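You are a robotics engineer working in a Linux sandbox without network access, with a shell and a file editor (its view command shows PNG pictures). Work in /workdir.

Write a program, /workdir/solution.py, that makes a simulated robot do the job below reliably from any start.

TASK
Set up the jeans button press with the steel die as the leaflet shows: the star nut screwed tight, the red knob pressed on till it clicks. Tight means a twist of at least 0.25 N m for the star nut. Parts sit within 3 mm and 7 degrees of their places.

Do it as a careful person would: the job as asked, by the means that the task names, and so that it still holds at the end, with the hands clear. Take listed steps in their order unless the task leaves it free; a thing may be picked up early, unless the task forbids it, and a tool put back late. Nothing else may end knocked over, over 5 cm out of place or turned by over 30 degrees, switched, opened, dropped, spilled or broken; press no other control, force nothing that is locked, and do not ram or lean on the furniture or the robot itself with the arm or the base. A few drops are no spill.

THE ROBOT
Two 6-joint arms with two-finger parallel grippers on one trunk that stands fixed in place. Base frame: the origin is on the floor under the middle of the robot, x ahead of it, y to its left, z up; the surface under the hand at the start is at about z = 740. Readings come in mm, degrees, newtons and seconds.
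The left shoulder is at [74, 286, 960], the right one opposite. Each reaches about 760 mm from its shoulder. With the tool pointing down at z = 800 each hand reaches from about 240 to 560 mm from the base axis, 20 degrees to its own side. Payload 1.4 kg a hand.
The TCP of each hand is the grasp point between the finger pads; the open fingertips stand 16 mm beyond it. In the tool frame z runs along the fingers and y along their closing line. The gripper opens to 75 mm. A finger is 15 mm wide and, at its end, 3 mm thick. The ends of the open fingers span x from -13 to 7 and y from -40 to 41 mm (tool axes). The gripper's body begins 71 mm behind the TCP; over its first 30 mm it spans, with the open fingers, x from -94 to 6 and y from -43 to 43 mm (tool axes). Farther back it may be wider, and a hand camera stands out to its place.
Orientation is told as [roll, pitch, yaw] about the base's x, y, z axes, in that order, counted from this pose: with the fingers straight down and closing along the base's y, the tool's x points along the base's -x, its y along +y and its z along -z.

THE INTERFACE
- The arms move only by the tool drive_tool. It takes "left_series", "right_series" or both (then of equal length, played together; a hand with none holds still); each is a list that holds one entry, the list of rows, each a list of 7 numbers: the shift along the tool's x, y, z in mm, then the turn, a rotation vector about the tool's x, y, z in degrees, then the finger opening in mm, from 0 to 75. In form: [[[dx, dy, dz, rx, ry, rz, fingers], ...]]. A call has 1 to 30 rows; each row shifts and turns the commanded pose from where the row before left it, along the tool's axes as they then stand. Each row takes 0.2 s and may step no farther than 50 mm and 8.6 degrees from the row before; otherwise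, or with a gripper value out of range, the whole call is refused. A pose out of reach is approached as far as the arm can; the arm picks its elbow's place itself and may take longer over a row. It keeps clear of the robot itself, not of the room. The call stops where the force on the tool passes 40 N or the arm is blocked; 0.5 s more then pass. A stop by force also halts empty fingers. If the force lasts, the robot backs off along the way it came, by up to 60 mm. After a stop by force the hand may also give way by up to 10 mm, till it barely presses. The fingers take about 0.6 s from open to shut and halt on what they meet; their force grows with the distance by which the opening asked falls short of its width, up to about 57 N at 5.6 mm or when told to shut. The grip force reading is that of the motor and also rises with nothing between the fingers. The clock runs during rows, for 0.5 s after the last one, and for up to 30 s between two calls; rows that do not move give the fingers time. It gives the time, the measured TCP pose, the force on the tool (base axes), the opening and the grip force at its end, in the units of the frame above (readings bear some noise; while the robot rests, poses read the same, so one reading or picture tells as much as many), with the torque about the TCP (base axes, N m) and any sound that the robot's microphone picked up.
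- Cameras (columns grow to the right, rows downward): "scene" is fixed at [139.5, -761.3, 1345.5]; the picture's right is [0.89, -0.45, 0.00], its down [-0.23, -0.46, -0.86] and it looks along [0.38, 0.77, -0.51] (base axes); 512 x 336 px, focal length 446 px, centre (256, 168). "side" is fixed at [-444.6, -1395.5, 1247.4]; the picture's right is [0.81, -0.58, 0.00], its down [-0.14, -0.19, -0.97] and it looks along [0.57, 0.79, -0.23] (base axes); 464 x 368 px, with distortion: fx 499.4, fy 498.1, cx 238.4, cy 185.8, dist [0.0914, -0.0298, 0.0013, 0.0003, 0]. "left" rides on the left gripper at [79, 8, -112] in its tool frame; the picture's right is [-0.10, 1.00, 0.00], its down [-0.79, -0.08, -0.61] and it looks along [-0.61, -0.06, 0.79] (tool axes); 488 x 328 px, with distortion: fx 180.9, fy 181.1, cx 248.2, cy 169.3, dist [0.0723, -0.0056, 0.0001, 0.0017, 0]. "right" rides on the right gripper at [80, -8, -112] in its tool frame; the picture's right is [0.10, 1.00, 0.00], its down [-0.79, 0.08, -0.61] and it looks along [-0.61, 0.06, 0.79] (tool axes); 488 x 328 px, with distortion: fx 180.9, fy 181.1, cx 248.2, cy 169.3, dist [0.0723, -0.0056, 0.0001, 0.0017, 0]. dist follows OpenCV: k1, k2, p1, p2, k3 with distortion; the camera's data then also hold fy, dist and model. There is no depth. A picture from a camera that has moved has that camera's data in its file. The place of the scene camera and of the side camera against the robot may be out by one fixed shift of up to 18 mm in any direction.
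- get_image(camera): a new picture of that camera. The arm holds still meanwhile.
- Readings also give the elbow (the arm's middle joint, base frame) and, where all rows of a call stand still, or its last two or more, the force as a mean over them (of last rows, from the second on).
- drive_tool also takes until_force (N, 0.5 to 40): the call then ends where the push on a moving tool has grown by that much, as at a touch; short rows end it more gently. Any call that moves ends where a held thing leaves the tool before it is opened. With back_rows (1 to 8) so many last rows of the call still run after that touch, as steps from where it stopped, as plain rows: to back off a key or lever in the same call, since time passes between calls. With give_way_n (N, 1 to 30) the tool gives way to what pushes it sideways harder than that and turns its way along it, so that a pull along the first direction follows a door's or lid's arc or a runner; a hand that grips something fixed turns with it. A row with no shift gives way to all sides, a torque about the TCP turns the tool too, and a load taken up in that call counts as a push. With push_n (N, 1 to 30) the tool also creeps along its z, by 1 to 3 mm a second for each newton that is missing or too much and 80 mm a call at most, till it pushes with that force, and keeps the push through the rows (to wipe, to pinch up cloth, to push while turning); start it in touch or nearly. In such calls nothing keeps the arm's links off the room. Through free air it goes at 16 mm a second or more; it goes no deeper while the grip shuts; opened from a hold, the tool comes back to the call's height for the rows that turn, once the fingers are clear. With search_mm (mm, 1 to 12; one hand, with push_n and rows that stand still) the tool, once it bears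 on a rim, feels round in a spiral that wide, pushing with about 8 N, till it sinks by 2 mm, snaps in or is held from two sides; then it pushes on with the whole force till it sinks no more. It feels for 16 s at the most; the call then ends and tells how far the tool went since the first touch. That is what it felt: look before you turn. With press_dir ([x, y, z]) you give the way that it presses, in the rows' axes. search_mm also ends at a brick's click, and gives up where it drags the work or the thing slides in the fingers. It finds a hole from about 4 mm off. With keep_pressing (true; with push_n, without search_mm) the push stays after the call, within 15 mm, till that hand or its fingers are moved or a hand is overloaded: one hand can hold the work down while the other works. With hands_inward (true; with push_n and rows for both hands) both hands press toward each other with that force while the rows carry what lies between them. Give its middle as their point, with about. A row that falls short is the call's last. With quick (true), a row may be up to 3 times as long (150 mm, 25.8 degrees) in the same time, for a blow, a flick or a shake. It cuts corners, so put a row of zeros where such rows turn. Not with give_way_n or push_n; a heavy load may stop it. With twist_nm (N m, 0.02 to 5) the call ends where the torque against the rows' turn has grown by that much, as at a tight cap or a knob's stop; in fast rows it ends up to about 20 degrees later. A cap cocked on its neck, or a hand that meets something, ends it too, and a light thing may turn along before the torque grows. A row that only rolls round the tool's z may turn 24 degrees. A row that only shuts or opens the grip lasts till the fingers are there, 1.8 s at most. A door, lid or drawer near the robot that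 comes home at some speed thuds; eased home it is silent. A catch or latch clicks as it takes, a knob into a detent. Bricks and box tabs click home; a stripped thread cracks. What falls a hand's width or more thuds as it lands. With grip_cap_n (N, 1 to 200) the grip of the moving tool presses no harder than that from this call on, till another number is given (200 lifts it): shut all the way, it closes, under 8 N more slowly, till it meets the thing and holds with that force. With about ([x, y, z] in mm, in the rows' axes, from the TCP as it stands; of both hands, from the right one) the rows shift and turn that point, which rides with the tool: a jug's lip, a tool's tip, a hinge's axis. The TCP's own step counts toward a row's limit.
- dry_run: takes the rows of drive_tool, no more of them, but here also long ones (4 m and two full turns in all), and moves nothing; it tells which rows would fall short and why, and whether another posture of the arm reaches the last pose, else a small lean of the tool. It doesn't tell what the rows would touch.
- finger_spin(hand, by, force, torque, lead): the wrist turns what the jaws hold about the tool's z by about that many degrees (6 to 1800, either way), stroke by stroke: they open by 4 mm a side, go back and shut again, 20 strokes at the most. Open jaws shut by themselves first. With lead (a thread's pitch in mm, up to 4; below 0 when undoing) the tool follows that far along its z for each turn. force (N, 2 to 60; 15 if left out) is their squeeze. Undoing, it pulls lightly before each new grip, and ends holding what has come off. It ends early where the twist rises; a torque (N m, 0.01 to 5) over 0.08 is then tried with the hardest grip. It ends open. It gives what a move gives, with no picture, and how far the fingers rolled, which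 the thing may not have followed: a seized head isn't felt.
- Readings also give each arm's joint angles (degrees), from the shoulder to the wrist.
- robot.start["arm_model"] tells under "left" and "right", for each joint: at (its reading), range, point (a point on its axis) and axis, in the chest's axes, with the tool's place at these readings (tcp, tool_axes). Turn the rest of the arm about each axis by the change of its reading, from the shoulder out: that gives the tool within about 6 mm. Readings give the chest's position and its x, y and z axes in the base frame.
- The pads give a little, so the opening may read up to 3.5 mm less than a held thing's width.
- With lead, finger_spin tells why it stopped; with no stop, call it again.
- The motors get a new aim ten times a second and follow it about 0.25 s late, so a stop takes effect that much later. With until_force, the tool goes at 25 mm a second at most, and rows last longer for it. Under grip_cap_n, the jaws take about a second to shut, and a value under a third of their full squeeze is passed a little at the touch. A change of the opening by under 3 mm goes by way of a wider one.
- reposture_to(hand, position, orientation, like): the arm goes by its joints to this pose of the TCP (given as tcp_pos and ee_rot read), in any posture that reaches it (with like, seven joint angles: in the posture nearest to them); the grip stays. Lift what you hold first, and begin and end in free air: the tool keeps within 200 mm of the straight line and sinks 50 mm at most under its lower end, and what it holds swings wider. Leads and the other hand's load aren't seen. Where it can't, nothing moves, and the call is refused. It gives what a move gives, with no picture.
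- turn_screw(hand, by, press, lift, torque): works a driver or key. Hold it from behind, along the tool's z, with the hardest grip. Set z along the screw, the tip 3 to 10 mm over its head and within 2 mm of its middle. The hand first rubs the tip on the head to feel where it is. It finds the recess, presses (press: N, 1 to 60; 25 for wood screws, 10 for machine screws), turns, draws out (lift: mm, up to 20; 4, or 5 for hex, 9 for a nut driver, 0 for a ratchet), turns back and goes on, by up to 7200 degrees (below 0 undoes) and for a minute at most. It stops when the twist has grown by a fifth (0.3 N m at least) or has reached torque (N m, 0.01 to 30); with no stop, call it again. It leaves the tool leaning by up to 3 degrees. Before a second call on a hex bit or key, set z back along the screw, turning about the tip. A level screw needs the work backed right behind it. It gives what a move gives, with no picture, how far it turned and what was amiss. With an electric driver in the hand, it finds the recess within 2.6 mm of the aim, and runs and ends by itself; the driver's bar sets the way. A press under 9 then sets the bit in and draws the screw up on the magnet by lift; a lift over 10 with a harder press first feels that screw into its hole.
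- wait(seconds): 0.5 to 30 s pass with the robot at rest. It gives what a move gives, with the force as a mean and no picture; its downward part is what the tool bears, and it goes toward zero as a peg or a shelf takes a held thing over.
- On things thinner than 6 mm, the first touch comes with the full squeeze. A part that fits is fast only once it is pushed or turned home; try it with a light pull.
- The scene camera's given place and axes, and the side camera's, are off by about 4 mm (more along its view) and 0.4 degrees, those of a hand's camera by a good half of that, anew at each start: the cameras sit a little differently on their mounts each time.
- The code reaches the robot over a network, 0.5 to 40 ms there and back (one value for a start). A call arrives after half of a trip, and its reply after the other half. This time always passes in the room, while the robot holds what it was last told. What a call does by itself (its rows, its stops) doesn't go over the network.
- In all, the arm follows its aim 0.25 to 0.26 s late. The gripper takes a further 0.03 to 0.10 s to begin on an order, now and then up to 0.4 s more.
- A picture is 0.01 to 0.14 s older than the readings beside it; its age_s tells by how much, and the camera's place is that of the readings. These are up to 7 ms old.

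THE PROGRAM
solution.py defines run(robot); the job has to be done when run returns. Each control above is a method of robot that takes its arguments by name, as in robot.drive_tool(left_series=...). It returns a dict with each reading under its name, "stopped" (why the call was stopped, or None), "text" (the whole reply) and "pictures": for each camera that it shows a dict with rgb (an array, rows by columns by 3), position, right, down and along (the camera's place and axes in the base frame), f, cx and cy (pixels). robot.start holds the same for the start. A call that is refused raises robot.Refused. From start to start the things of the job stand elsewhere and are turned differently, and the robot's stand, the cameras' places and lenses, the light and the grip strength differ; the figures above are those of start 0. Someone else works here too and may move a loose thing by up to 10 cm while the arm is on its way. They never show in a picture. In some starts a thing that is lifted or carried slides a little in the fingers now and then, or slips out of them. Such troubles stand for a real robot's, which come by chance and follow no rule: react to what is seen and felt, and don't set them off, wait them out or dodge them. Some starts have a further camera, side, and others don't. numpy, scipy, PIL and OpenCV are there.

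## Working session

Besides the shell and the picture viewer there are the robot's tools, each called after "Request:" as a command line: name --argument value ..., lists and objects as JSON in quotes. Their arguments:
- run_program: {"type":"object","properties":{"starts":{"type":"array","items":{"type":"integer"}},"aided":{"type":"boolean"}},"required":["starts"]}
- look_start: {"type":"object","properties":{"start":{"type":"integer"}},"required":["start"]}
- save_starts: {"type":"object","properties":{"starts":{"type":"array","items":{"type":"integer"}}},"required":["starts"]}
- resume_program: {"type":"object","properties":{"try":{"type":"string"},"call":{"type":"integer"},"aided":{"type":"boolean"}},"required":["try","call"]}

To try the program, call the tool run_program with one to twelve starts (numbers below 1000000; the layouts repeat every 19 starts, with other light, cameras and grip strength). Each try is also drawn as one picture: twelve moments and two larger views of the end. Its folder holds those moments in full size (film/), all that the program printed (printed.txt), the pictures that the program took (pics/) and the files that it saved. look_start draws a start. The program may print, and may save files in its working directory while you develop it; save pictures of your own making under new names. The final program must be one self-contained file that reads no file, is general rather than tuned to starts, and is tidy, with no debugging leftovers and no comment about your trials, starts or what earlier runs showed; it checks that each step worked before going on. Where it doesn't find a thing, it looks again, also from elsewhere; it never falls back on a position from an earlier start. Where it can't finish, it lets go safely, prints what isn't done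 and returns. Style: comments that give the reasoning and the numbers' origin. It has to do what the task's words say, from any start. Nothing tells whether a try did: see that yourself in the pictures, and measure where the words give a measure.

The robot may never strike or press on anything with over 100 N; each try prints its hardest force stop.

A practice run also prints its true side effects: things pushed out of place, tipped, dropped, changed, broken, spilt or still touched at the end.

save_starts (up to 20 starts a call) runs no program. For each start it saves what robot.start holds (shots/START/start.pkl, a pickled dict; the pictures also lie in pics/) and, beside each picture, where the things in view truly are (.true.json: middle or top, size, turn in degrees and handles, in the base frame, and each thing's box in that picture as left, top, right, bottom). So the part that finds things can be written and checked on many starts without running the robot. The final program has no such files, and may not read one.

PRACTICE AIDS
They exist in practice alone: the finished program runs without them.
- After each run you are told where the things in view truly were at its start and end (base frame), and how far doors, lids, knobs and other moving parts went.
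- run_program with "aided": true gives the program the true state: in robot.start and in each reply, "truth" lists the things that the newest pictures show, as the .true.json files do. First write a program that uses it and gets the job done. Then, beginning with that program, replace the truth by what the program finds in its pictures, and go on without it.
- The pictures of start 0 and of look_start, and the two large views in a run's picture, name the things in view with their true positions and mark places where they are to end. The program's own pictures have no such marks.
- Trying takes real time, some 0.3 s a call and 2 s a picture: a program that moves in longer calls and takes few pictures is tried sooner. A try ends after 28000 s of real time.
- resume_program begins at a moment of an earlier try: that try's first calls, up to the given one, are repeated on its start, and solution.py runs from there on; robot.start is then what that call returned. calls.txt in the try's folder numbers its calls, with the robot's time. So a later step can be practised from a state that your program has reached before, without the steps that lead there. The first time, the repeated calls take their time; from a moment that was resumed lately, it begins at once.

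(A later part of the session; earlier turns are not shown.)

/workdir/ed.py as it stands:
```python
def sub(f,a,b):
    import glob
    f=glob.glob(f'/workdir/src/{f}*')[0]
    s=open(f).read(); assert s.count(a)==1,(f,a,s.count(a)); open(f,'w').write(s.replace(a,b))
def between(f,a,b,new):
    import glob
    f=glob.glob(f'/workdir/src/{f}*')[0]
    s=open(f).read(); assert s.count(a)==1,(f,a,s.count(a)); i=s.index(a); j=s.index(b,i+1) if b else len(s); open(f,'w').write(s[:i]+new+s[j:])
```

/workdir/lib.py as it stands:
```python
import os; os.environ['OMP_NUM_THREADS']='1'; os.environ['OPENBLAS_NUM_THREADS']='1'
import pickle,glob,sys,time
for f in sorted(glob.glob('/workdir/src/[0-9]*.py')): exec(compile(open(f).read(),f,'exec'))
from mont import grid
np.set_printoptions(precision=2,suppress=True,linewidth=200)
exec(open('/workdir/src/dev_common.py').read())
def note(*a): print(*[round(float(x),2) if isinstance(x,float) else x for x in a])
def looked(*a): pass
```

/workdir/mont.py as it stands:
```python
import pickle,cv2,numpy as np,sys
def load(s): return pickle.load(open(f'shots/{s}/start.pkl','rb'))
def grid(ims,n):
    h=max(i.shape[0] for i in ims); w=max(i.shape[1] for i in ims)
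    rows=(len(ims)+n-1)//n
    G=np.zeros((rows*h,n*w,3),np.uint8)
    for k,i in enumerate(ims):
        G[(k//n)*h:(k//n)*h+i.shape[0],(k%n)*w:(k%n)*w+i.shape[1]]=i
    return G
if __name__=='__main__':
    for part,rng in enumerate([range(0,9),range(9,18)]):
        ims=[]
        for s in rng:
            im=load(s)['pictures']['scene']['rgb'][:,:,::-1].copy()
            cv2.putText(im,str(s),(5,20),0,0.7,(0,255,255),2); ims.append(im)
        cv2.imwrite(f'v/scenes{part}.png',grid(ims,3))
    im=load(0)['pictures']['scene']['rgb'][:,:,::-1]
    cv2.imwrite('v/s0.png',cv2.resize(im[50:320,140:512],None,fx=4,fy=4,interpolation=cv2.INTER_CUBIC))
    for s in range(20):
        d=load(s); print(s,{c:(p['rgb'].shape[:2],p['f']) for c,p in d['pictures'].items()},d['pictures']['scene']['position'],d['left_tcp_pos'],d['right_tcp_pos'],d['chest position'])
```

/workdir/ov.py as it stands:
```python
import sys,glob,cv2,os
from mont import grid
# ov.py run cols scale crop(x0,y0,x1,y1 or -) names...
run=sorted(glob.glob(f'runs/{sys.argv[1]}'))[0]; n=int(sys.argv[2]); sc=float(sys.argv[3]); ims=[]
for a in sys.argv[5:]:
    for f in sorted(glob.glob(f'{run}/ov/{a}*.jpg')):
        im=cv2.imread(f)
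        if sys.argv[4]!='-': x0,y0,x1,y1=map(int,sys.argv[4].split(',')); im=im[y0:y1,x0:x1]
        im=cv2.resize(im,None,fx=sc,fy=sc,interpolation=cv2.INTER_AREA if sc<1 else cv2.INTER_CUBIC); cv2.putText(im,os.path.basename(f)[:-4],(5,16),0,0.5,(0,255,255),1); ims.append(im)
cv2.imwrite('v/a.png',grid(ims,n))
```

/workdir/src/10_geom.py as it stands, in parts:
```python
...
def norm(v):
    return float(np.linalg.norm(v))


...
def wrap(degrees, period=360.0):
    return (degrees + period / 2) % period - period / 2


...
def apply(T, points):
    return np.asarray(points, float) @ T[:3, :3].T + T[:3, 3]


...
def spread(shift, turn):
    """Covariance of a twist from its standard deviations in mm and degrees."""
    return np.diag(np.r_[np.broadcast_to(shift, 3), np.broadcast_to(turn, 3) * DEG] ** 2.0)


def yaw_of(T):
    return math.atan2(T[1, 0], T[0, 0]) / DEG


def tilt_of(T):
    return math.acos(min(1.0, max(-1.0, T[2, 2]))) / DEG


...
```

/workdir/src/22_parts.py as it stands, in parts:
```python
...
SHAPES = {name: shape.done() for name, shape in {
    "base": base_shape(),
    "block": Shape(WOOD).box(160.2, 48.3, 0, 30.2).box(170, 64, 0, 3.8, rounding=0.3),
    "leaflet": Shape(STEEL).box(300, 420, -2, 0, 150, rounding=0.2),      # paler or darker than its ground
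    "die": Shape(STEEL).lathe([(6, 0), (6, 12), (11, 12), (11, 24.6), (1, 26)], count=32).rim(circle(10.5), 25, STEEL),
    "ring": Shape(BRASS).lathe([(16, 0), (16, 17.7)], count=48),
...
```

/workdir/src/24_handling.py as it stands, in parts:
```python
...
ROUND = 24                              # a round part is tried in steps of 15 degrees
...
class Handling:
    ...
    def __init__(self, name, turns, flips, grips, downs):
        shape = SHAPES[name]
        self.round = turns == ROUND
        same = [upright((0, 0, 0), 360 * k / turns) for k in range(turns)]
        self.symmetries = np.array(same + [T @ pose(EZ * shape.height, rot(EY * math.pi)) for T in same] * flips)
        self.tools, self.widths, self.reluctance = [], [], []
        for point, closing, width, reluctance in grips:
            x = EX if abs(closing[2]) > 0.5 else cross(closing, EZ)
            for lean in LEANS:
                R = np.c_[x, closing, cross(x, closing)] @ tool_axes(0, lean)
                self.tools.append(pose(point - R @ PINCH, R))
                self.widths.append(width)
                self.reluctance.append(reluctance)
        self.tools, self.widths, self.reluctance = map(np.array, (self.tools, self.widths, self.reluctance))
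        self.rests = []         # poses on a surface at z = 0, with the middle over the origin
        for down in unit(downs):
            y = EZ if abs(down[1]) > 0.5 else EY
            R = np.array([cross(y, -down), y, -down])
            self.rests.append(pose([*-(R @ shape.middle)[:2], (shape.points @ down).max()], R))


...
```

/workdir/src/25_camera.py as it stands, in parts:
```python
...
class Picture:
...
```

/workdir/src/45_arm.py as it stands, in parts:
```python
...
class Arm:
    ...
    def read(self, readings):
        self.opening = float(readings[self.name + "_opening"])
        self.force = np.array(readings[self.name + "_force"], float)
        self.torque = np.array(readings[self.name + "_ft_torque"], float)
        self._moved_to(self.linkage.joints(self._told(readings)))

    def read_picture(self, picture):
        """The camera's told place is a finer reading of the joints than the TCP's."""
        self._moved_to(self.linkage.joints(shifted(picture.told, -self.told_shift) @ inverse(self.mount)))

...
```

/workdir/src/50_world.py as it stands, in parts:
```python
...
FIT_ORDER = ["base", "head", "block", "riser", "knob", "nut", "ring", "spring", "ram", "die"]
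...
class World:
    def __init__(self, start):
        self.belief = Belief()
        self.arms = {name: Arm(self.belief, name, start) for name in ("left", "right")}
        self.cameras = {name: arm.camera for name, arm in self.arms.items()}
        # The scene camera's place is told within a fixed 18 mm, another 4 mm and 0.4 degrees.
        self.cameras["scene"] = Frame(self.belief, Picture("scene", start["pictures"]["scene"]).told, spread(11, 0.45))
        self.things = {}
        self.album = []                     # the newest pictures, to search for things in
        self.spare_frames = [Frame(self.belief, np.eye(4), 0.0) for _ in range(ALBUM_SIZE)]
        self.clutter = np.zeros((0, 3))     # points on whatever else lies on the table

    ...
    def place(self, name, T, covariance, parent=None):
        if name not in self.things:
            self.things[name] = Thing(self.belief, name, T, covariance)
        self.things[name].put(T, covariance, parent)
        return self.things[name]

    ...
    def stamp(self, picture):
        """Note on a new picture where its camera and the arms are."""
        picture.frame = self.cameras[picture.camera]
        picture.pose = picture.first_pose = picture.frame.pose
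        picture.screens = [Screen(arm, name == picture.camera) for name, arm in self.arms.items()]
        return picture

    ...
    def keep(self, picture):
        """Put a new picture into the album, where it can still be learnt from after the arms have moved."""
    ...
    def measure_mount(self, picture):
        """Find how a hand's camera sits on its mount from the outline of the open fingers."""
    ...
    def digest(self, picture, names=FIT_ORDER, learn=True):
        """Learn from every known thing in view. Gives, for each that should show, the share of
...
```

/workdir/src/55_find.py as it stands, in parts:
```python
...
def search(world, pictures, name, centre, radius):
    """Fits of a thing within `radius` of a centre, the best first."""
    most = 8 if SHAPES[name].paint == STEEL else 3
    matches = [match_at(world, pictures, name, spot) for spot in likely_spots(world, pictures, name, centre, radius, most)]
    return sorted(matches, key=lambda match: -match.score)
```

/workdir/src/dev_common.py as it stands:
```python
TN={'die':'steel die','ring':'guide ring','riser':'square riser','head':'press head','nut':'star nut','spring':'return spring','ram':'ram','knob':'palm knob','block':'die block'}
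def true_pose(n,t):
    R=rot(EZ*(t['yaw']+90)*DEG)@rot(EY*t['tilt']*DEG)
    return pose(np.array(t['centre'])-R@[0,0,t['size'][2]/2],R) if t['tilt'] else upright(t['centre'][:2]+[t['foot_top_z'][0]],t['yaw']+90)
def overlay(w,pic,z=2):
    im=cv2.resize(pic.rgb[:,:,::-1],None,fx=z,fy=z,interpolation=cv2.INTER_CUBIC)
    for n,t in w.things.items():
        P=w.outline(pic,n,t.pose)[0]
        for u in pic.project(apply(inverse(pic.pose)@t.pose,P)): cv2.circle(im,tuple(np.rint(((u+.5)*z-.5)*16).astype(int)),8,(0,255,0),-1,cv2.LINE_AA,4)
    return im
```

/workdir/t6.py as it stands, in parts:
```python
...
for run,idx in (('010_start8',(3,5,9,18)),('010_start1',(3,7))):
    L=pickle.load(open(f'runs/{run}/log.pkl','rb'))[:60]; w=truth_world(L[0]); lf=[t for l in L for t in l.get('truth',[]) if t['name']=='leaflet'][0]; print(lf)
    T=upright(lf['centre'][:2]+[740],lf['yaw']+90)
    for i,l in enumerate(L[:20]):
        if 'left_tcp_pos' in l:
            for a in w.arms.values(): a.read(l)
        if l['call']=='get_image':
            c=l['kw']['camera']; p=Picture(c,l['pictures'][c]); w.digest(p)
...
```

Request:
run_program --starts '[19,20,21,22,23,25,28,29,30,31,34,35]' --aided true

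```text
start 19: the program ran to its end; ended at 75 s after 42 calls; force stops 0; side effects: none; picture: runs/011_start19/film.png
truly, at the start (base frame, mm): steel die middle [489.0, -72.0, 753.0], turned -69.0 degrees; guide ring middle [391.0, -61.0, 749.0], turned -36.0 degrees; square riser middle [575.0, 102.0, 765.0], turned -31.0 degrees; press head middle [358.0, 78.0, 754.0], turned -141.0 degrees; return spring middle [346.0, -170.0, 754.0], turned -78.0 degrees; ram middle [455.0, -171.0, 787.0], turned -143.0 degrees; star nut middle [317.0, -236.0, 750.0], turned -116.0 degrees; palm knob middle [316.0, -66.0, 756.0], turned -134.0 degrees; eyelet die middle [506.0, -196.0, 771.0], turned -84.0 degrees; die block middle [506.0, -196.0, 755.0], turned -84.0 degrees; yellow t-shirt middle [406.0, -387.0, 761.0], its own corners (two of the hem, then the upper outer ends) [[339.0, -349.0, 742.0], [456.0, -472.0, 742.0], [464.0, -439.0, 780.0], [356.0, -282.0, 741.0]], the middle of its top edge [503.0, -406.0, 744.0], 24% lying open
truly, at the end (base frame, mm): steel die middle [489.0, -72.0, 753.0], turned -69.0 degrees; guide ring middle [391.0, -61.0, 749.0], turned -36.0 degrees; square riser middle [575.0, 102.0, 765.0], turned -31.0 degrees; press head middle [358.0, 78.0, 754.0], turned -141.0 degrees; return spring middle [346.0, -170.0, 754.0], turned -78.0 degrees; ram middle [455.0, -171.0, 787.0], turned -143.0 degrees; star nut middle [317.0, -236.0, 750.0], turned -116.0 degrees; palm knob middle [316.0, -66.0, 756.0], turned -134.0 degrees; eyelet die middle [506.0, -196.0, 771.0], turned -84.0 degrees; die block middle [506.0, -196.0, 755.0], turned -84.0 degrees; yellow t-shirt middle [406.0, -387.0, 761.0], its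 own corners (two of the hem, then the upper outer ends) [[339.0, -349.0, 742.0], [456.0, -472.0, 742.0], [464.0, -439.0, 780.0], [356.0, -282.0, 741.0]], the middle of its top edge [503.0, -406.0, 744.0], 24% lying open; leaflet middle [741.0, -138.0, 873.0], turned -90.0 degrees

start 20: the program ran to its end; ended at 67 s after 36 calls; force stops 0; side effects: none; picture: runs/011_start20/film.png
truly, at the start (base frame, mm): steel die middle [499.0, 414.0, 753.0], turned -114.0 degrees; guide ring middle [575.0, 388.0, 749.0], turned 46.0 degrees; square riser middle [395.0, 539.0, 765.0], turned 162.0 degrees; press head middle [251.0, 413.0, 754.0], turned 93.0 degrees; return spring middle [439.0, 75.0, 754.0], turned 11.0 degrees; ram middle [414.0, 159.0, 783.0], turned 150.0 degrees; star nut middle [316.0, 253.0, 750.0], turned 137.0 degrees; palm knob middle [411.0, 459.0, 756.0], turned 42.0 degrees; leaflet middle [633.0, 572.0, 873.0], turned -36.0 degrees; eyelet die middle [527.0, 223.0, 771.0], turned -45.0 degrees; die block middle [527.0, 223.0, 755.0], turned -45.0 degrees; yellow t-shirt middle [631.0, 14.0, 761.0], its own corners (two of the hem, then the upper outer ends) [[558.0, -7.0, 742.0], [726.0, -11.0, 742.0], [709.0, 18.0, 780.0], [521.0, 52.0, 741.0]], the middle of its top edge [713.0, 69.0, 744.0], 24% lying open
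truly, at the end (base frame, mm): steel die middle [499.0, 414.0, 753.0], turned -114.0 degrees; guide ring middle [575.0, 388.0, 749.0], turned 46.0 degrees; square riser middle [395.0, 539.0, 765.0], turned 162.0 degrees; press head middle [251.0, 413.0, 754.0], turned 93.0 degrees; return spring middle [439.0, 75.0, 754.0], turned 11.0 degrees; ram middle [414.0, 159.0, 783.0], turned 150.0 degrees; star nut middle [316.0, 253.0, 750.0], turned 137.0 degrees; palm knob middle [411.0, 459.0, 756.0], turned 42.0 degrees; eyelet die middle [527.0, 223.0, 771.0], turned -45.0 degrees; die block middle [527.0, 223.0, 755.0], turned -45.0 degrees; yellow t-shirt middle [631.0, 14.0, 761.0], its own corners (two of the hem, then the upper outer ends) [[558.0, -7.0, 742.0], [726.0, -11.0, 742.0], [709.0, 18.0, 780.0], [521.0, 52.0, 741.0]], the middle of its top edge [713.0, 69.0, 744.0], 24% lying open; leaflet middle [633.0, 572.0, 873.0], turned -36.0 degrees

start 21: the program ran to its end; ended at 80 s after 44 calls; force stops 0; side effects: none; picture: runs/011_start21/film.png
truly, at the start (base frame, mm): steel die middle [466.0, 104.0, 753.0], turned 142.0 degrees; guide ring middle [334.0, -19.0, 749.0], turned -69.0 degrees; square riser middle [628.0, -60.0, 765.0], turned -3.0 degrees; press head middle [444.0, 265.0, 754.0], turned 30.0 degrees; return spring middle [290.0, -216.0, 754.0], turned -102.0 degrees; ram middle [468.0, -196.0, 783.0], turned 34.0 degrees; star nut middle [592.0, 191.0, 750.0], turned -36.0 degrees; palm knob middle [544.0, -208.0, 756.0], turned -52.0 degrees; eyelet die middle [480.0, -115.0, 771.0], turned -90.0 degrees; die block middle [480.0, -115.0, 755.0], turned -90.0 degrees; yellow t-shirt middle [406.0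, -337.0, 761.0], its own corners (two of the hem, then the upper outer ends) [[339.0, -299.0, 742.0], [456.0, -422.0, 742.0], [464.0, -389.0, 780.0], [356.0, -232.0, 741.0]], the middle of its top edge [503.0, -356.0, 744.0], 24% lying open
truly, at the end (base frame, mm): steel die middle [466.0, 104.0, 753.0], turned 142.0 degrees; guide ring middle [334.0, -19.0, 749.0], turned -69.0 degrees; square riser middle [628.0, -60.0, 765.0], turned -3.0 degrees; press head middle [444.0, 265.0, 754.0], turned 30.0 degrees; return spring middle [290.0, -216.0, 754.0], turned -102.0 degrees; ram middle [468.0, -196.0, 783.0], turned 34.0 degrees; star nut middle [592.0, 191.0, 750.0], turned -36.0 degrees; palm knob middle [544.0, -208.0, 756.0], turned -52.0 degrees; eyelet die middle [480.0, -115.0, 771.0], turned -90.0 degrees; die block middle [480.0, -115.0, 755.0], turned -90.0 degrees; yellow t-shirt middle [406.0, -337.0, 761.0], its own corners (two of the hem, then the upper outer ends) [[339.0, -299.0, 742.0], [456.0, -422.0, 742.0], [464.0, -389.0, 780.0], [356.0, -232.0, 741.0]], the middle of its top edge [503.0, -356.0, 744.0], 24% lying open; leaflet middle [789.0, -70.0, 873.0], turned -97.0 degrees

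start 22: the program ran to its end; ended at 82 s after 42 calls; force stops 0; side effects: none; picture: runs/011_start22/film.png
truly, at the start (base frame, mm): steel die middle [438.0, -113.0, 753.0], turned 85.0 degrees; guide ring middle [407.0, 96.0, 749.0], turned -105.0 degrees; square riser middle [633.0, 68.0, 765.0], turned -63.0 degrees; press head middle [443.0, 213.0, 754.0], turned 49.0 degrees; return spring middle [378.0, -239.0, 754.0], turned -12.0 degrees; ram middle [523.0, 122.0, 783.0], turned -42.0 degrees; star nut middle [323.0, -125.0, 750.0], turned 77.0 degrees; palm knob middle [370.0, -2.0, 756.0], turned -106.0 degrees; eyelet die middle [480.0, -165.0, 771.0], turned -90.0 degrees; die block middle [480.0, -165.0, 755.0], turned -90.0 degrees; yellow t-shirt middle [406.0, -387.0, 761.0], its own corners (two of the hem, then the upper outer ends) [[339.0, -349.0, 742.0], [456.0, -472.0, 742.0], [464.0, -439.0, 780.0], [356.0, -282.0, 741.0]], the middle of its top edge [503.0, -406.0, 744.0], 24% lying open
truly, at the end (base frame, mm): steel die middle [438.0, -113.0, 753.0], turned 85.0 degrees; guide ring middle [407.0, 96.0, 749.0], turned -105.0 degrees; square riser middle [633.0, 68.0, 765.0], turned -63.0 degrees; press head middle [443.0, 213.0, 754.0], turned 49.0 degrees; return spring middle [378.0, -239.0, 754.0], turned -12.0 degrees; ram middle [523.0, 122.0, 783.0], turned -42.0 degrees; star nut middle [323.0, -125.0, 750.0], turned 77.0 degrees; palm knob middle [370.0, -2.0, 756.0], turned -106.0 degrees; eyelet die middle [480.0, -165.0, 771.0], turned -90.0 degrees; die block middle [480.0, -165.0, 755.0], turned -90.0 degrees; leaflet middle [788.0, -119.0, 873.0], turned -93.0 degrees

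start 23: the program ran to its end; ended at 84 s after 42 calls; force stops 0; side effects: none; picture: runs/011_start23/film.png
truly, at the start (base frame, mm): steel die middle [511.0, 288.0, 753.0], turned 134.0 degrees; guide ring middle [278.0, 128.0, 749.0], turned -97.0 degrees; square riser middle [311.0, 455.0, 765.0], turned -85.0 degrees; press head middle [217.0, 202.0, 754.0], turned 92.0 degrees; return spring middle [388.0, 433.0, 754.0], turned -177.0 degrees; ram middle [395.0, 187.0, 783.0], turned 48.0 degrees; star nut middle [249.0, 353.0, 750.0], turned 75.0 degrees; palm knob middle [340.0, 87.0, 756.0], turned -175.0 degrees; yellow t-shirt middle [561.0, -57.0, 761.0], its own corners (two of the hem, then the upper outer ends) [[487.0, -78.0, 742.0], [656.0, -82.0, 742.0], [638.0, -53.0, 780.0], [451.0, -18.0, 741.0]], the middle of its top edge [643.0, -1.0, 744.0], 24% lying open; eyelet die middle [456.0, 152.0, 771.0], turned -45.0 degrees; die block middle [456.0, 152.0, 755.0], turned -45.0 degrees; leaflet middle [565.0, 518.0, 873.0], turned -44.0 degrees
truly, at the end (base frame, mm): steel die middle [511.0, 288.0, 753.0], turned 134.0 degrees; guide ring middle [278.0, 128.0, 749.0], turned -97.0 degrees; square riser middle [311.0, 455.0, 765.0], turned -85.0 degrees; press head middle [217.0, 202.0, 754.0], turned 92.0 degrees; return spring middle [388.0, 433.0, 754.0], turned -177.0 degrees; ram middle [395.0, 187.0, 783.0], turned 48.0 degrees; star nut middle [249.0, 353.0, 750.0], turned 75.0 degrees; palm knob middle [340.0, 87.0, 756.0], turned -175.0 degrees; eyelet die middle [456.0, 152.0, 771.0], turned -45.0 degrees; die block middle [456.0, 152.0, 755.0], turned -45.0 degrees; yellow t-shirt middle [561.0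, -57.0, 761.0], its own corners (two of the hem, then the upper outer ends) [[487.0, -78.0, 742.0], [656.0, -82.0, 742.0], [638.0, -53.0, 780.0], [451.0, -18.0, 741.0]], the middle of its top edge [643.0, -1.0, 744.0], 24% lying open; leaflet middle [565.0, 518.0, 873.0], turned -44.0 degrees

start 25: the program ran to its end; ended at 72 s after 41 calls; force stops 0; side effects: none; picture: runs/011_start25/film.png
truly, at the start (base frame, mm): steel die middle [303.0, 197.0, 753.0], turned -54.0 degrees; guide ring middle [506.0, 270.0, 749.0], turned -77.0 degrees; square riser middle [624.0, 216.0, 765.0], turned 54.0 degrees; press head middle [396.0, 278.0, 754.0], turned 22.0 degrees; return spring middle [494.0, 350.0, 754.0], turned 159.0 degrees; ram middle [575.0, -114.0, 783.0], turned 28.0 degrees; star nut middle [301.0, 290.0, 750.0], turned 172.0 degrees; palm knob middle [609.0, 54.0, 756.0], turned 176.0 degrees; yellow t-shirt middle [406.0, -236.0, 761.0], its own corners (two of the hem, then the upper outer ends) [[339.0, -199.0, 742.0], [456.0, -321.0, 742.0], [464.0, -289.0, 780.0], [356.0, -132.0, 741.0]], the middle of its top edge [503.0, -255.0, 744.0], 24% lying open; eyelet die middle [480.0, -15.0, 771.0], turned -90.0 degrees; die block middle [480.0, -15.0, 755.0], turned -90.0 degrees
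truly, at the end (base frame, mm): steel die middle [303.0, 197.0, 753.0], turned -54.0 degrees; guide ring middle [506.0, 270.0, 749.0], turned -77.0 degrees; square riser middle [624.0, 216.0, 765.0], turned 54.0 degrees; press head middle [396.0, 278.0, 754.0], turned 22.0 degrees; return spring middle [494.0, 350.0, 754.0], turned 159.0 degrees; ram middle [575.0, -114.0, 783.0], turned 28.0 degrees; star nut middle [301.0, 290.0, 750.0], turned 172.0 degrees; palm knob middle [609.0, 54.0, 756.0], turned 176.0 degrees; eyelet die middle [480.0, -15.0, 771.0], turned -90.0 degrees; die block middle [480.0, -15.0, 755.0], turned -90.0 degrees; yellow t-shirt middle [406.0, -236.0, 761.0], its own corners (two of the hem, then the upper outer ends) [[339.0, -199.0, 742.0], [456.0, -321.0, 742.0], [464.0, -289.0, 780.0], [356.0, -132.0, 741.0]], the middle of its top edge [503.0, -255.0, 744.0], 24% lying open; leaflet middle [794.0, 172.0, 873.0], turned -94.0 degrees

start 28: the program ran to its end; ended at 69 s after 41 calls; force stops 0; side effects: none; picture: runs/011_start28/film.png
truly, at the start (base frame, mm): steel die middle [496.0, -121.0, 753.0], turned -107.0 degrees; guide ring middle [353.0, -84.0, 749.0], turned 15.0 degrees; square riser middle [484.0, 188.0, 765.0], turned 96.0 degrees; press head middle [387.0, 181.0, 754.0], turned -146.0 degrees; return spring middle [460.0, 80.0, 754.0], turned -33.0 degrees; ram middle [592.0, 63.0, 783.0], turned 83.0 degrees; star nut middle [378.0, -2.0, 750.0], turned 13.0 degrees; palm knob middle [286.0, -104.0, 756.0], turned -46.0 degrees; eyelet die middle [480.0, -165.0, 771.0], turned -90.0 degrees; die block middle [480.0, -165.0, 755.0], turned -90.0 degrees; yellow t-shirt middle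 [406.0, -386.0, 761.0], its own corners (two of the hem, then the upper outer ends) [[339.0, -349.0, 742.0], [456.0, -471.0, 742.0], [464.0, -439.0, 780.0], [356.0, -282.0, 741.0]], the middle of its top edge [503.0, -405.0, 744.0], 24% lying open
truly, at the end (base frame, mm): steel die middle [496.0, -121.0, 753.0], turned -107.0 degrees; guide ring middle [353.0, -84.0, 749.0], turned 15.0 degrees; square riser middle [484.0, 188.0, 765.0], turned 96.0 degrees; press head middle [387.0, 181.0, 754.0], turned -146.0 degrees; return spring middle [460.0, 80.0, 754.0], turned -33.0 degrees; ram middle [592.0, 63.0, 783.0], turned 83.0 degrees; star nut middle [378.0, -2.0, 750.0], turned 13.0 degrees; palm knob middle [286.0, -104.0, 756.0], turned -46.0 degrees; leaflet middle [775.0, 81.0, 873.0], turned -86.0 degrees; yellow t-shirt middle [406.0, -386.0, 761.0], its own corners (two of the hem, then the upper outer ends) [[339.0, -349.0, 742.0], [456.0, -471.0, 742.0], [464.0, -439.0, 780.0], [356.0, -282.0, 741.0]], the middle of its top edge [503.0, -405.0, 744.0], 24% lying open; eyelet die middle [480.0, -165.0, 771.0], turned -90.0 degrees; die block middle [480.0, -165.0, 755.0], turned -90.0 degrees

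start 29: the program ran to its end; ended at 66 s after 40 calls; force stops 0; side effects: none; picture: runs/011_start29/film.png
truly, at the start (base frame, mm): steel die middle [473.0, 76.0, 773.0], turned -13.0 degrees; guide ring middle [327.0, 309.0, 749.0], turned -138.0 degrees; square riser middle [424.0, 213.0, 765.0], turned -132.0 degrees; press head middle [564.0, 216.0, 754.0], turned 112.0 degrees; return spring middle [636.0, 290.0, 754.0], turned 16.0 degrees; ram middle [333.0, -113.0, 783.0], turned 168.0 degrees; star nut middle [503.0, 335.0, 750.0], turned 75.0 degrees; palm knob middle [496.0, 6.0, 756.0], turned 169.0 degrees; yellow t-shirt middle [406.0, -286.0, 761.0], its own corners (two of the hem, then the upper outer ends) [[339.0, -249.0, 742.0], [456.0, -371.0, 742.0], [464.0, -339.0, 780.0], [356.0, -182.0, 741.0]], the middle of its top edge [503.0, -305.0, 744.0], 24% lying open; eyelet die middle [480.0, -65.0, 771.0], turned -90.0 degrees; die block middle [480.0, -65.0, 755.0], turned -90.0 degrees
truly, at the end (base frame, mm): steel die middle [473.0, 76.0, 773.0], turned -13.0 degrees; guide ring middle [327.0, 309.0, 749.0], turned -138.0 degrees; square riser middle [424.0, 213.0, 765.0], turned -132.0 degrees; press head middle [564.0, 216.0, 754.0], turned 112.0 degrees; return spring middle [636.0, 290.0, 754.0], turned 16.0 degrees; ram middle [333.0, -113.0, 783.0], turned 168.0 degrees; star nut middle [503.0, 335.0, 750.0], turned 75.0 degrees; palm knob middle [496.0, 6.0, 756.0], turned 169.0 degrees; eyelet die middle [480.0, -65.0, 771.0], turned -90.0 degrees; yellow t-shirt middle [406.0, -286.0, 761.0], its own corners (two of the hem, then the upper outer ends) [[339.0, -249.0, 742.0], [456.0,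 -371.0, 742.0], [464.0, -339.0, 780.0], [356.0, -182.0, 741.0]], the middle of its top edge [503.0, -305.0, 744.0], 24% lying open; die block middle [480.0, -65.0, 755.0], turned -90.0 degrees

start 30: the program ran to its end; ended at 84 s after 44 calls; force stops 0; side effects: none; picture: runs/011_start30/film.png
truly, at the start (base frame, mm): steel die middle [452.0, -31.0, 773.0], turned -49.0 degrees; guide ring middle [519.0, -249.0, 749.0], turned -124.0 degrees; square riser middle [504.0, 113.0, 765.0], turned 174.0 degrees; press head middle [415.0, 178.0, 754.0], turned -79.0 degrees; return spring middle [432.0, 69.0, 754.0], turned 25.0 degrees; ram middle [594.0, 70.0, 783.0], turned 111.0 degrees; star nut middle [333.0, 71.0, 750.0], turned 63.0 degrees; palm knob middle [310.0, -53.0, 756.0], turned 119.0 degrees; eyelet die middle [430.0, -165.0, 771.0], turned -90.0 degrees; die block middle [430.0, -165.0, 755.0], turned -90.0 degrees; yellow t-shirt middle [356.0, -386.0, 761.0], its own corners (two of the hem, then the upper outer ends) [[289.0, -349.0, 742.0], [406.0, -471.0, 742.0], [414.0, -439.0, 780.0], [306.0, -282.0, 741.0]], the middle of its top edge [453.0, -405.0, 744.0], 24% lying open
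truly, at the end (base frame, mm): steel die middle [452.0, -31.0, 773.0], turned -49.0 degrees; guide ring middle [519.0, -249.0, 749.0], turned -124.0 degrees; square riser middle [504.0, 113.0, 765.0], turned 174.0 degrees; press head middle [415.0, 178.0, 754.0], turned -79.0 degrees; return spring middle [432.0, 69.0, 754.0], turned 25.0 degrees; ram middle [594.0, 70.0, 783.0], turned 111.0 degrees; star nut middle [333.0, 71.0, 750.0], turned 63.0 degrees; palm knob middle [310.0, -53.0, 756.0], turned 119.0 degrees; leaflet middle [745.0, 45.0, 873.0], turned -94.0 degrees; eyelet die middle [430.0, -165.0, 771.0], turned -90.0 degrees; die block middle [430.0, -165.0, 755.0], turned -90.0 degrees

start 31: the program ran to its end; ended at 77 s after 42 calls; force stops 0; side effects: none; picture: runs/011_start31/film.png
truly, at the start (base frame, mm): steel die middle [579.0, -50.0, 751.0], turned 87.0 degrees; guide ring middle [308.0, 30.0, 749.0], turned 138.0 degrees; square riser middle [470.0, 211.0, 765.0], turned 133.0 degrees; press head middle [440.0, 103.0, 754.0], turned -5.0 degrees; return spring middle [548.0, -178.0, 754.0], turned 85.0 degrees; ram middle [315.0, -245.0, 783.0], turned -68.0 degrees; star nut middle [283.0, -134.0, 750.0], turned -11.0 degrees; palm knob middle [529.0, -271.0, 756.0], turned -89.0 degrees; eyelet die middle [430.0, -165.0, 771.0], turned -90.0 degrees; die block middle [430.0, -165.0, 755.0], turned -90.0 degrees; yellow t-shirt middle [356.0, -387.0, 761.0], its own corners (two of the hem, then the upper outer ends) [[289.0, -349.0, 742.0], [406.0, -472.0, 742.0], [414.0, -439.0, 780.0], [306.0, -282.0, 741.0]], the middle of its top edge [453.0, -406.0, 744.0], 24% lying open
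truly, at the end (base frame, mm): steel die middle [579.0, -50.0, 751.0], turned 87.0 degrees; guide ring middle [308.0, 30.0, 749.0], turned 138.0 degrees; square riser middle [470.0, 211.0, 765.0], turned 133.0 degrees; press head middle [440.0, 103.0, 754.0], turned -5.0 degrees; return spring middle [548.0, -178.0, 754.0], turned 85.0 degrees; ram middle [315.0, -245.0, 783.0], turned -68.0 degrees; star nut middle [283.0, -134.0, 750.0], turned -11.0 degrees; palm knob middle [529.0, -271.0, 756.0], turned -89.0 degrees; yellow t-shirt middle [356.0, -387.0, 761.0], its own corners (two of the hem, then the upper outer ends) [[289.0, -349.0, 742.0], [406.0, -472.0, 742.0], [414.0, -439.0, 780.0], [306.0, -282.0, 741.0]], the middle of its top edge [453.0, -406.0, 744.0], 24% lying open; eyelet die middle [430.0, -165.0, 771.0], turned -90.0 degrees; die block middle [430.0, -165.0, 755.0], turned -90.0 degrees

start 34: the program ran to its end; ended at 71 s after 40 calls; force stops 0; side effects: none; picture: runs/011_start34/film.png
truly, at the start (base frame, mm): steel die middle [555.0, 172.0, 753.0], turned -159.0 degrees; guide ring middle [453.0, 284.0, 749.0], turned 16.0 degrees; square riser middle [610.0, 51.0, 765.0], turned -131.0 degrees; press head middle [339.0, -7.0, 754.0], turned 111.0 degrees; return spring middle [551.0, -178.0, 754.0], turned 65.0 degrees; ram middle [416.0, -199.0, 783.0], turned 147.0 degrees; star nut middle [560.0, 239.0, 750.0], turned 139.0 degrees; palm knob middle [402.0, 160.0, 756.0], turned -26.0 degrees; eyelet die middle [480.0, -115.0, 771.0], turned -90.0 degrees; die block middle [480.0, -115.0, 755.0], turned -90.0 degrees; yellow t-shirt middle [406.0, -337.0, 761.0], its own corners (two of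 the hem, then the upper outer ends) [[339.0, -299.0, 742.0], [456.0, -422.0, 742.0], [464.0, -389.0, 780.0], [356.0, -232.0, 741.0]], the middle of its top edge [503.0, -356.0, 744.0], 24% lying open
truly, at the end (base frame, mm): steel die middle [555.0, 172.0, 753.0], turned -159.0 degrees; guide ring middle [453.0, 284.0, 749.0], turned 16.0 degrees; square riser middle [610.0, 51.0, 765.0], turned -131.0 degrees; press head middle [339.0, -7.0, 754.0], turned 111.0 degrees; return spring middle [551.0, -178.0, 754.0], turned 65.0 degrees; ram middle [416.0, -199.0, 783.0], turned 147.0 degrees; star nut middle [560.0, 239.0, 750.0], turned 139.0 degrees; palm knob middle [402.0, 160.0, 756.0], turned -26.0 degrees; eyelet die middle [480.0, -115.0, 771.0], turned -90.0 degrees; yellow t-shirt middle [406.0, -337.0, 761.0], its own corners (two of the hem, then the upper outer ends) [[339.0, -299.0, 742.0], [456.0, -422.0, 742.0], [464.0, -389.0, 780.0], [356.0, -232.0, 741.0]], the middle of its top edge [503.0, -356.0, 744.0], 24% lying open; die block middle [480.0, -115.0, 755.0], turned -90.0 degrees

start 35: the program ran to its end; ended at 70 s after 40 calls; force stops 0; side effects: none; picture: runs/011_start35/film.png
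truly, at the start (base frame, mm): steel die middle [593.0, -47.0, 753.0], turned 31.0 degrees; guide ring middle [308.0, -3.0, 749.0], turned 39.0 degrees; square riser middle [489.0, 84.0, 765.0], turned 104.0 degrees; press head middle [363.0, 100.0, 754.0], turned -52.0 degrees; return spring middle [280.0, -53.0, 754.0], turned -28.0 degrees; ram middle [492.0, -248.0, 783.0], turned -95.0 degrees; star nut middle [441.0, 203.0, 750.0], turned 48.0 degrees; palm knob middle [280.0, -131.0, 756.0], turned -61.0 degrees; yellow t-shirt middle [356.0, -386.0, 761.0], its own corners (two of the hem, then the upper outer ends) [[289.0, -349.0, 742.0], [406.0, -471.0, 742.0], [414.0, -439.0, 780.0], [306.0, -282.0, 741.0]], the middle of its top edge [453.0, -405.0, 744.0], 24% lying open; eyelet die middle [430.0, -165.0, 771.0], turned -90.0 degrees; die block middle [430.0, -165.0, 755.0], turned -90.0 degrees
truly, at the end (base frame, mm): steel die middle [593.0, -47.0, 753.0], turned 31.0 degrees; guide ring middle [308.0, -3.0, 749.0], turned 39.0 degrees; square riser middle [489.0, 84.0, 765.0], turned 104.0 degrees; press head middle [363.0, 100.0, 754.0], turned -52.0 degrees; return spring middle [280.0, -53.0, 754.0], turned -28.0 degrees; ram middle [492.0, -248.0, 783.0], turned -95.0 degrees; star nut middle [441.0, 203.0, 750.0], turned 48.0 degrees; palm knob middle [280.0, -131.0, 756.0], turned -61.0 degrees; eyelet die middle [430.0, -165.0, 771.0], turned -90.0 degrees; die block middle [430.0, -165.0, 755.0], turned -90.0 degrees; yellow t-shirt middle [356.0, -386.0, 761.0], its own corners (two of the hem, then the upper outer ends) [[289.0, -349.0, 742.0], [406.0, -471.0, 742.0], [414.0, -439.0, 780.0], [306.0, -282.0, 741.0]], the middle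 of its top edge [453.0, -405.0, 744.0], 24% lying open; leaflet middle [758.0, -96.0, 873.0], turned -85.0 degrees
```

```bash
cd /workdir; for r in runs/011_*; do echo $r $(grep -o 'base:[0-9.]*' $r/notes.txt | cut -c7- | tr '\n' ' ') $(tail -1 $r/notes.txt); done; grep -h TEXT runs/011_*/notes.txt | head
```

```text
runs/011_start19 .36 .76 .78 .75 .83 .77 .77 .79 .66 .86 .62 .81 .85 .73 [42] cpu 4 calls 42
runs/011_start20 .76 .78 .81 .77 .81 .80 .70 .77 .75 .76 .81 [36] cpu 3 calls 36
runs/011_start21 .74 .86 .75 .65 .81 .91 .73 .80 .77 .90 .78 .83 .67 .77 .84 [44] cpu 4 calls 44
runs/011_start22 .77 .82 .81 .73 .88 .95 .73 .82 .78 .92 .92 .74 .85 .54 .80 [42] cpu 6 calls 42
runs/011_start23 .75 .78 .75 .84 .80 .63 .83 .73 .71 .68 .75 .86 .73 .75 .82 [42] cpu 4 calls 42
runs/011_start25 .78 .83 .86 .81 .89 .83 .71 .86 .84 .69 .86 .85 .89 .81 [41] cpu 3 calls 41
runs/011_start28 .51 .46 .54 .62 .76 .66 .65 .38 .60 .59 .62 .61 .80 .60 .53 .52 [41] cpu 4 calls 41
runs/011_start29 .85 .87 .77 .83 .82 .88 .78 .87 .75 .97 .77 .74 .71 .82 .77 .66 [40] cpu 4 calls 40
runs/011_start30 .43 .78 .79 .71 .65 .82 .63 .75 .74 .74 .84 .74 .66 .81 .67 .75 [44] cpu 3 calls 44
runs/011_start31 .75 .81 .41 .66 .72 .90 .69 .79 .65 .10 .46 .11 .65 .52 .89 .63 [42] cpu 3 calls 42
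runs/011_start34 .59 .87 .78 .74 .90 .89 .76 .75 .81 .88 .52 .54 .85 .93 .77 .65 [40] cpu 3 calls 40
runs/011_start35 .80 .86 .78 .69 .76 .69 .72 .89 .82 .78 .46 .79 .92 .74 .94 .58 [40] cpu 4 calls 40
```

```bash
cd /workdir; cat > rp.py <<'E'
exec(open('lib.py').read())
def load(run):
    L=pickle.load(open(f'{run}/log.pkl','rb')); T={}
    for l in L:
        for t in l.get('truth',[]): T[t['name']]=t
    return L,T
def replay(L):
    st=L[0]; w=World(st)
    for c in w.cameras:
        p=w.stamp(Picture(c,st['pictures'][c]))
        if c in w.arms: w.measure_mount(p)
    yield w
    for i,l in enumerate(L[1:],1):
        if 'left_tcp_pos' in l:
            for a in w.arms.values(): a.read(l)
        if l['call']=='get_image':
            c=l['kw']['camera']; p=Picture(c,l['pictures'][c]); p.n=i
            if c in w.arms: w.arms[c].read_picture(p)
            w.stamp(p); p.shares=w.digest(p); w.keep(p); yield p
E
cat > t9.py <<'E'
exec(open('rp.py').read())
for run in sorted(glob.glob('runs/011_*'))[int(sys.argv[1])::2]:
    L,T=load(run); g=replay(L); w=next(g); p=next(g); t0=time.time()
    m=search(w,[p],'base',(450,0),600)[0]; w.place('base',m.pose,spread([30,30,.05],[.02,.02,5])); w.digest(p)
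    for k in range(10):
        if next(g,None) is None: break
    o=[]; c=apply(w.things['base'].pose,[40,0,0])
    for n in FIT_ORDER[1:]:
        M=search(w,w.album,n,c,400); tc=np.array(T[TN[n]]['centre'])
        e=[norm(apply(m.pose,SHAPES[n].middle)-tc) for m in M]
        good=max([m.score for m,x in zip(M,e) if x<6] or [0]); bad=max([m.score for m,x in zip(M,e) if x>=6] or [0])
        o.append(f"{n} {good*100:.0f}/{bad*100:.0f}"+('!' if bad>=good else '')+(f" t{tilt_of(M[0].pose):.0f}" if M and tilt_of(M[0].pose)>1 else ''))
        if n=='head': o[-1]+=f" y{wrap(yaw_of(M[0].pose)-T[TN[n]]['yaw']-90):.0f}"
        w.place(n,M[0].pose if good>bad else true_pose(n,T[TN[n]]),spread([3,3,.05],[.02,.02,3]))
        for p in w.album: w.digest(p,[n])
    print(run[-2:],' | '.join(o),round(time.time()-t0),flush=True)
E
python3 t9.py 0 > o0.txt 2>&1 & python3 t9.py 1 > o1.txt 2>&1; wait; cat o0.txt o1.txt | sort; python3 ov.py 011_start28 3 0.6 - 00 01; cp v/a.png v/b.png; grep -n look runs/011_start31/notes.txt | sed -n 9,14p
```

```text
                                                     ~~~~~~~~~~~^^^^^^
                                                     ~~~~~~~~~~~^^^^^^
                   ^^^^^^^^^
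                   ^^^^^^^^^
               ~~~~~~~~^^^^^^^^^^^^^^^^^^^^^^^^^^^^^
               ~~~~~~~~^^^^^^^^^^^^^^^^^^^^^^^^^^^^^
    M=search(w,w.album,n,c,400); tc=np.array(T[TN[n]]['centre'])
    M=search(w,w.album,n,c,400); tc=np.array(T[TN[n]]['centre'])
    matches = [match_at(world, pictures, name, spot) for spot in likely_spots(world, pictures, name, centre, radius, most)]
    matches = [match_at(world, pictures, name, spot) for spot in likely_spots(world, pictures, name, centre, radius, most)]
    period = 360 / how.turns if how and abs(rest[2, 2]) > 0.99 else 360
    period = 360 / how.turns if how and abs(rest[2, 2]) > 0.99 else 360
    tries = [shifted(way, [*spot[:2], z]) for way in ways_to_lie(name) for z in np.unique(around[..., 2])]
    tries = [shifted(way, [*spot[:2], z]) for way in ways_to_lie(name) for z in np.unique(around[..., 2])]
  File "/workdir/src/55_find.py", line 109, in match_at
  File "/workdir/src/55_find.py", line 109, in match_at
  File "/workdir/src/55_find.py", line 125, in search
  File "/workdir/src/55_find.py", line 125, in search
  File "/workdir/src/55_find.py", line 61, in ways_to_lie
  File "/workdir/src/55_find.py", line 61, in ways_to_lie
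  File "/workdir/t9.py", line 9, in <module>
  File "/workdir/t9.py", line 9, in <module>
AttributeError: 'Handling' object has no attribute 'turns'
AttributeError: 'Handling' object has no attribute 'turns'
Traceback (most recent call last):
Traceback (most recent call last):
9:[22]   look right base:0.79
10:[24]   look right base:0.65
11:[26]   look right base:0.10
12:[29]   look left base:0.46
13:[32]   look right base:0.11
14:[34]   look right base:0.65
```

View /workdir/v/b.png

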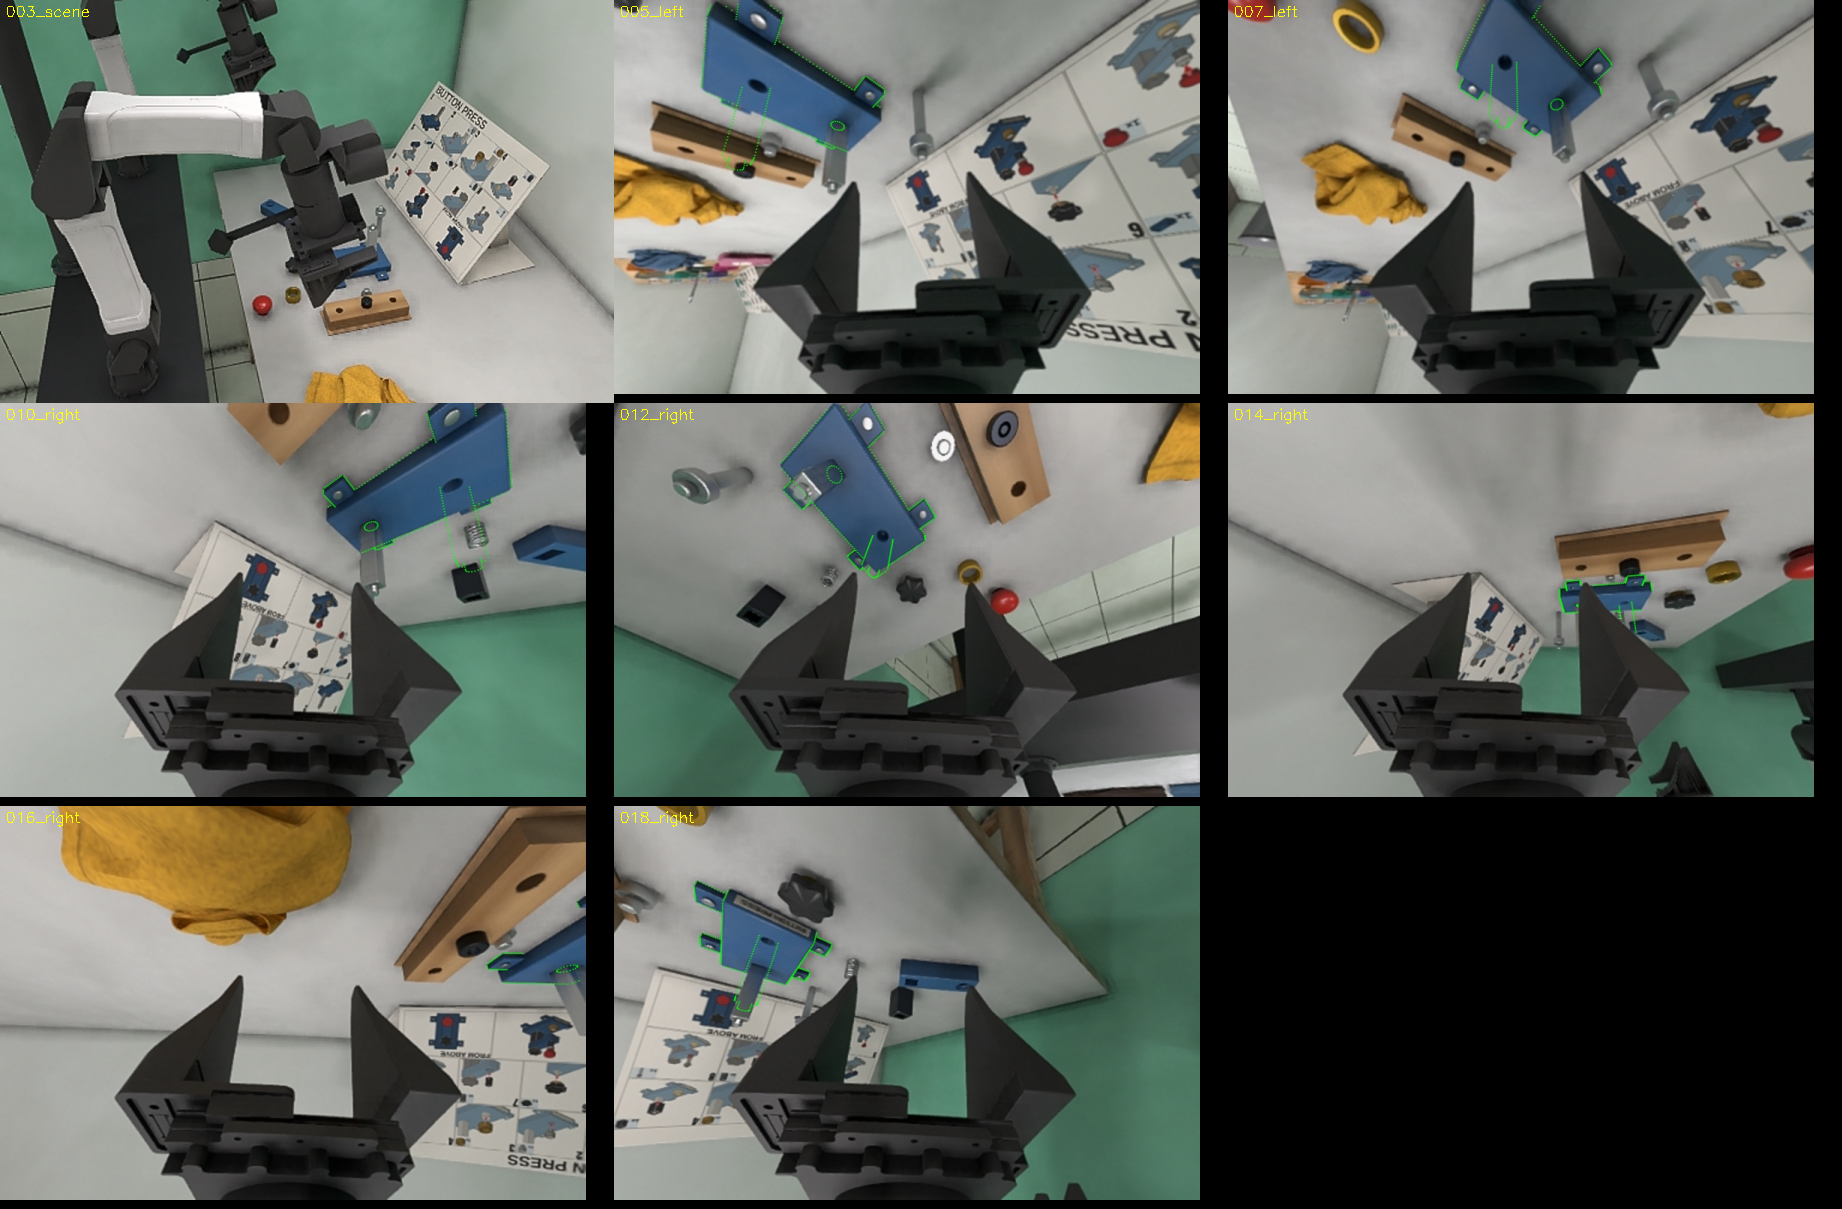

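```bash
cd /workdir; python3 - <<'E'
from ed import *
sub('24_','self.round = turns == ROUND','self.turns, self.round = turns, turns == ROUND')
E
sed -i 's/for n in FIT_ORDER\[1:\]:/w.things.pop("base"); m=search(w,w.album,"base",c,100)[0]; o.append(f"base {m.score:.2f}"); w.place("base",m.pose,spread([3,3,.05],[.02,.02,3])); [w.digest(p) for p in w.album]\n    for n in FIT_ORDER[1:]:/' t9.py
sed -i 's/    o=\[\]; c=/    [w.restamp(p) for p in w.album]; o=[]; c=/' t9.py
python3 t9.py 0 > o0.txt 2>&1 & python3 t9.py 1 > o1.txt 2>&1; wait; cat o0.txt o1.txt; python3 ov.py 011_start31 3 0.6 - 026 029 032
```

```text
19 base 0.64 | head 71/0 t180 y180 | block 66/45 | riser 63/28 | knob 64/0 | nut 54/22 | ring 73/40 | spring 63/58 | ram 0/49! t84 | die 58/56 70
Traceback (most recent call last):
  File "/workdir/t9.py", line 8, in <module>
    w.things.pop("base"); m=search(w,w.album,"base",c,100)[0]; o.append(f"base {m.score:.2f}"); w.place("base",m.pose,spread([3,3,.05],[.02,.02,3])); [w.digest(p) for p in w.album]
                            ~~~~~~~~~~~~~~~~~~~~~~~~~~~~~~^^^
IndexError: list index out of range
20 base 0.59 | head 60/30 t180 y180 | block 59/56 | riser 55/25 | knob 61/0 | nut 0/17! t41 | ring 72/22 | spring 70/49 | ram 0/49! t84 | die 56/44 67
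22 base 0.14 | head 0/37! t180 y-138 | block 38/31 | riser 60/37 | knob 66/0 | nut 57/2 | ring 75/0 | spring 0/62! t90 | ram 62/51 | die 61/59 59
25 base 0.66 | head 72/0 t180 y1 | block 0/47! | riser 63/33 | knob 69/0 | nut 53/18 | ring 73/38 | spring 58/67! t90 | ram 72/49 | die 0/62! t90 52
29 base 0.66 | head 66/29 y-0 | block 61/42 | riser 67/36 | knob 59/0 | nut 54/14 | ring 70/31 | spring 67/72! t90 | ram 0/53! t84 | die 0/58! t180 58
31 base 0.55 | head 61/25 t180 y-0 | block 58/41 | riser 57/11 | knob 52/43 | nut 0/12! | ring 63/25 | spring 65/63 | ram 0/48! t84 | die 47/55! t180 60
35 base 0.61 | head 65/0 y0 | block 0/52! | riser 63/25 | knob 66/56 | nut 51/9 | ring 72/25 | spring 76/64 | ram 67/49 | die 58/56 61
```

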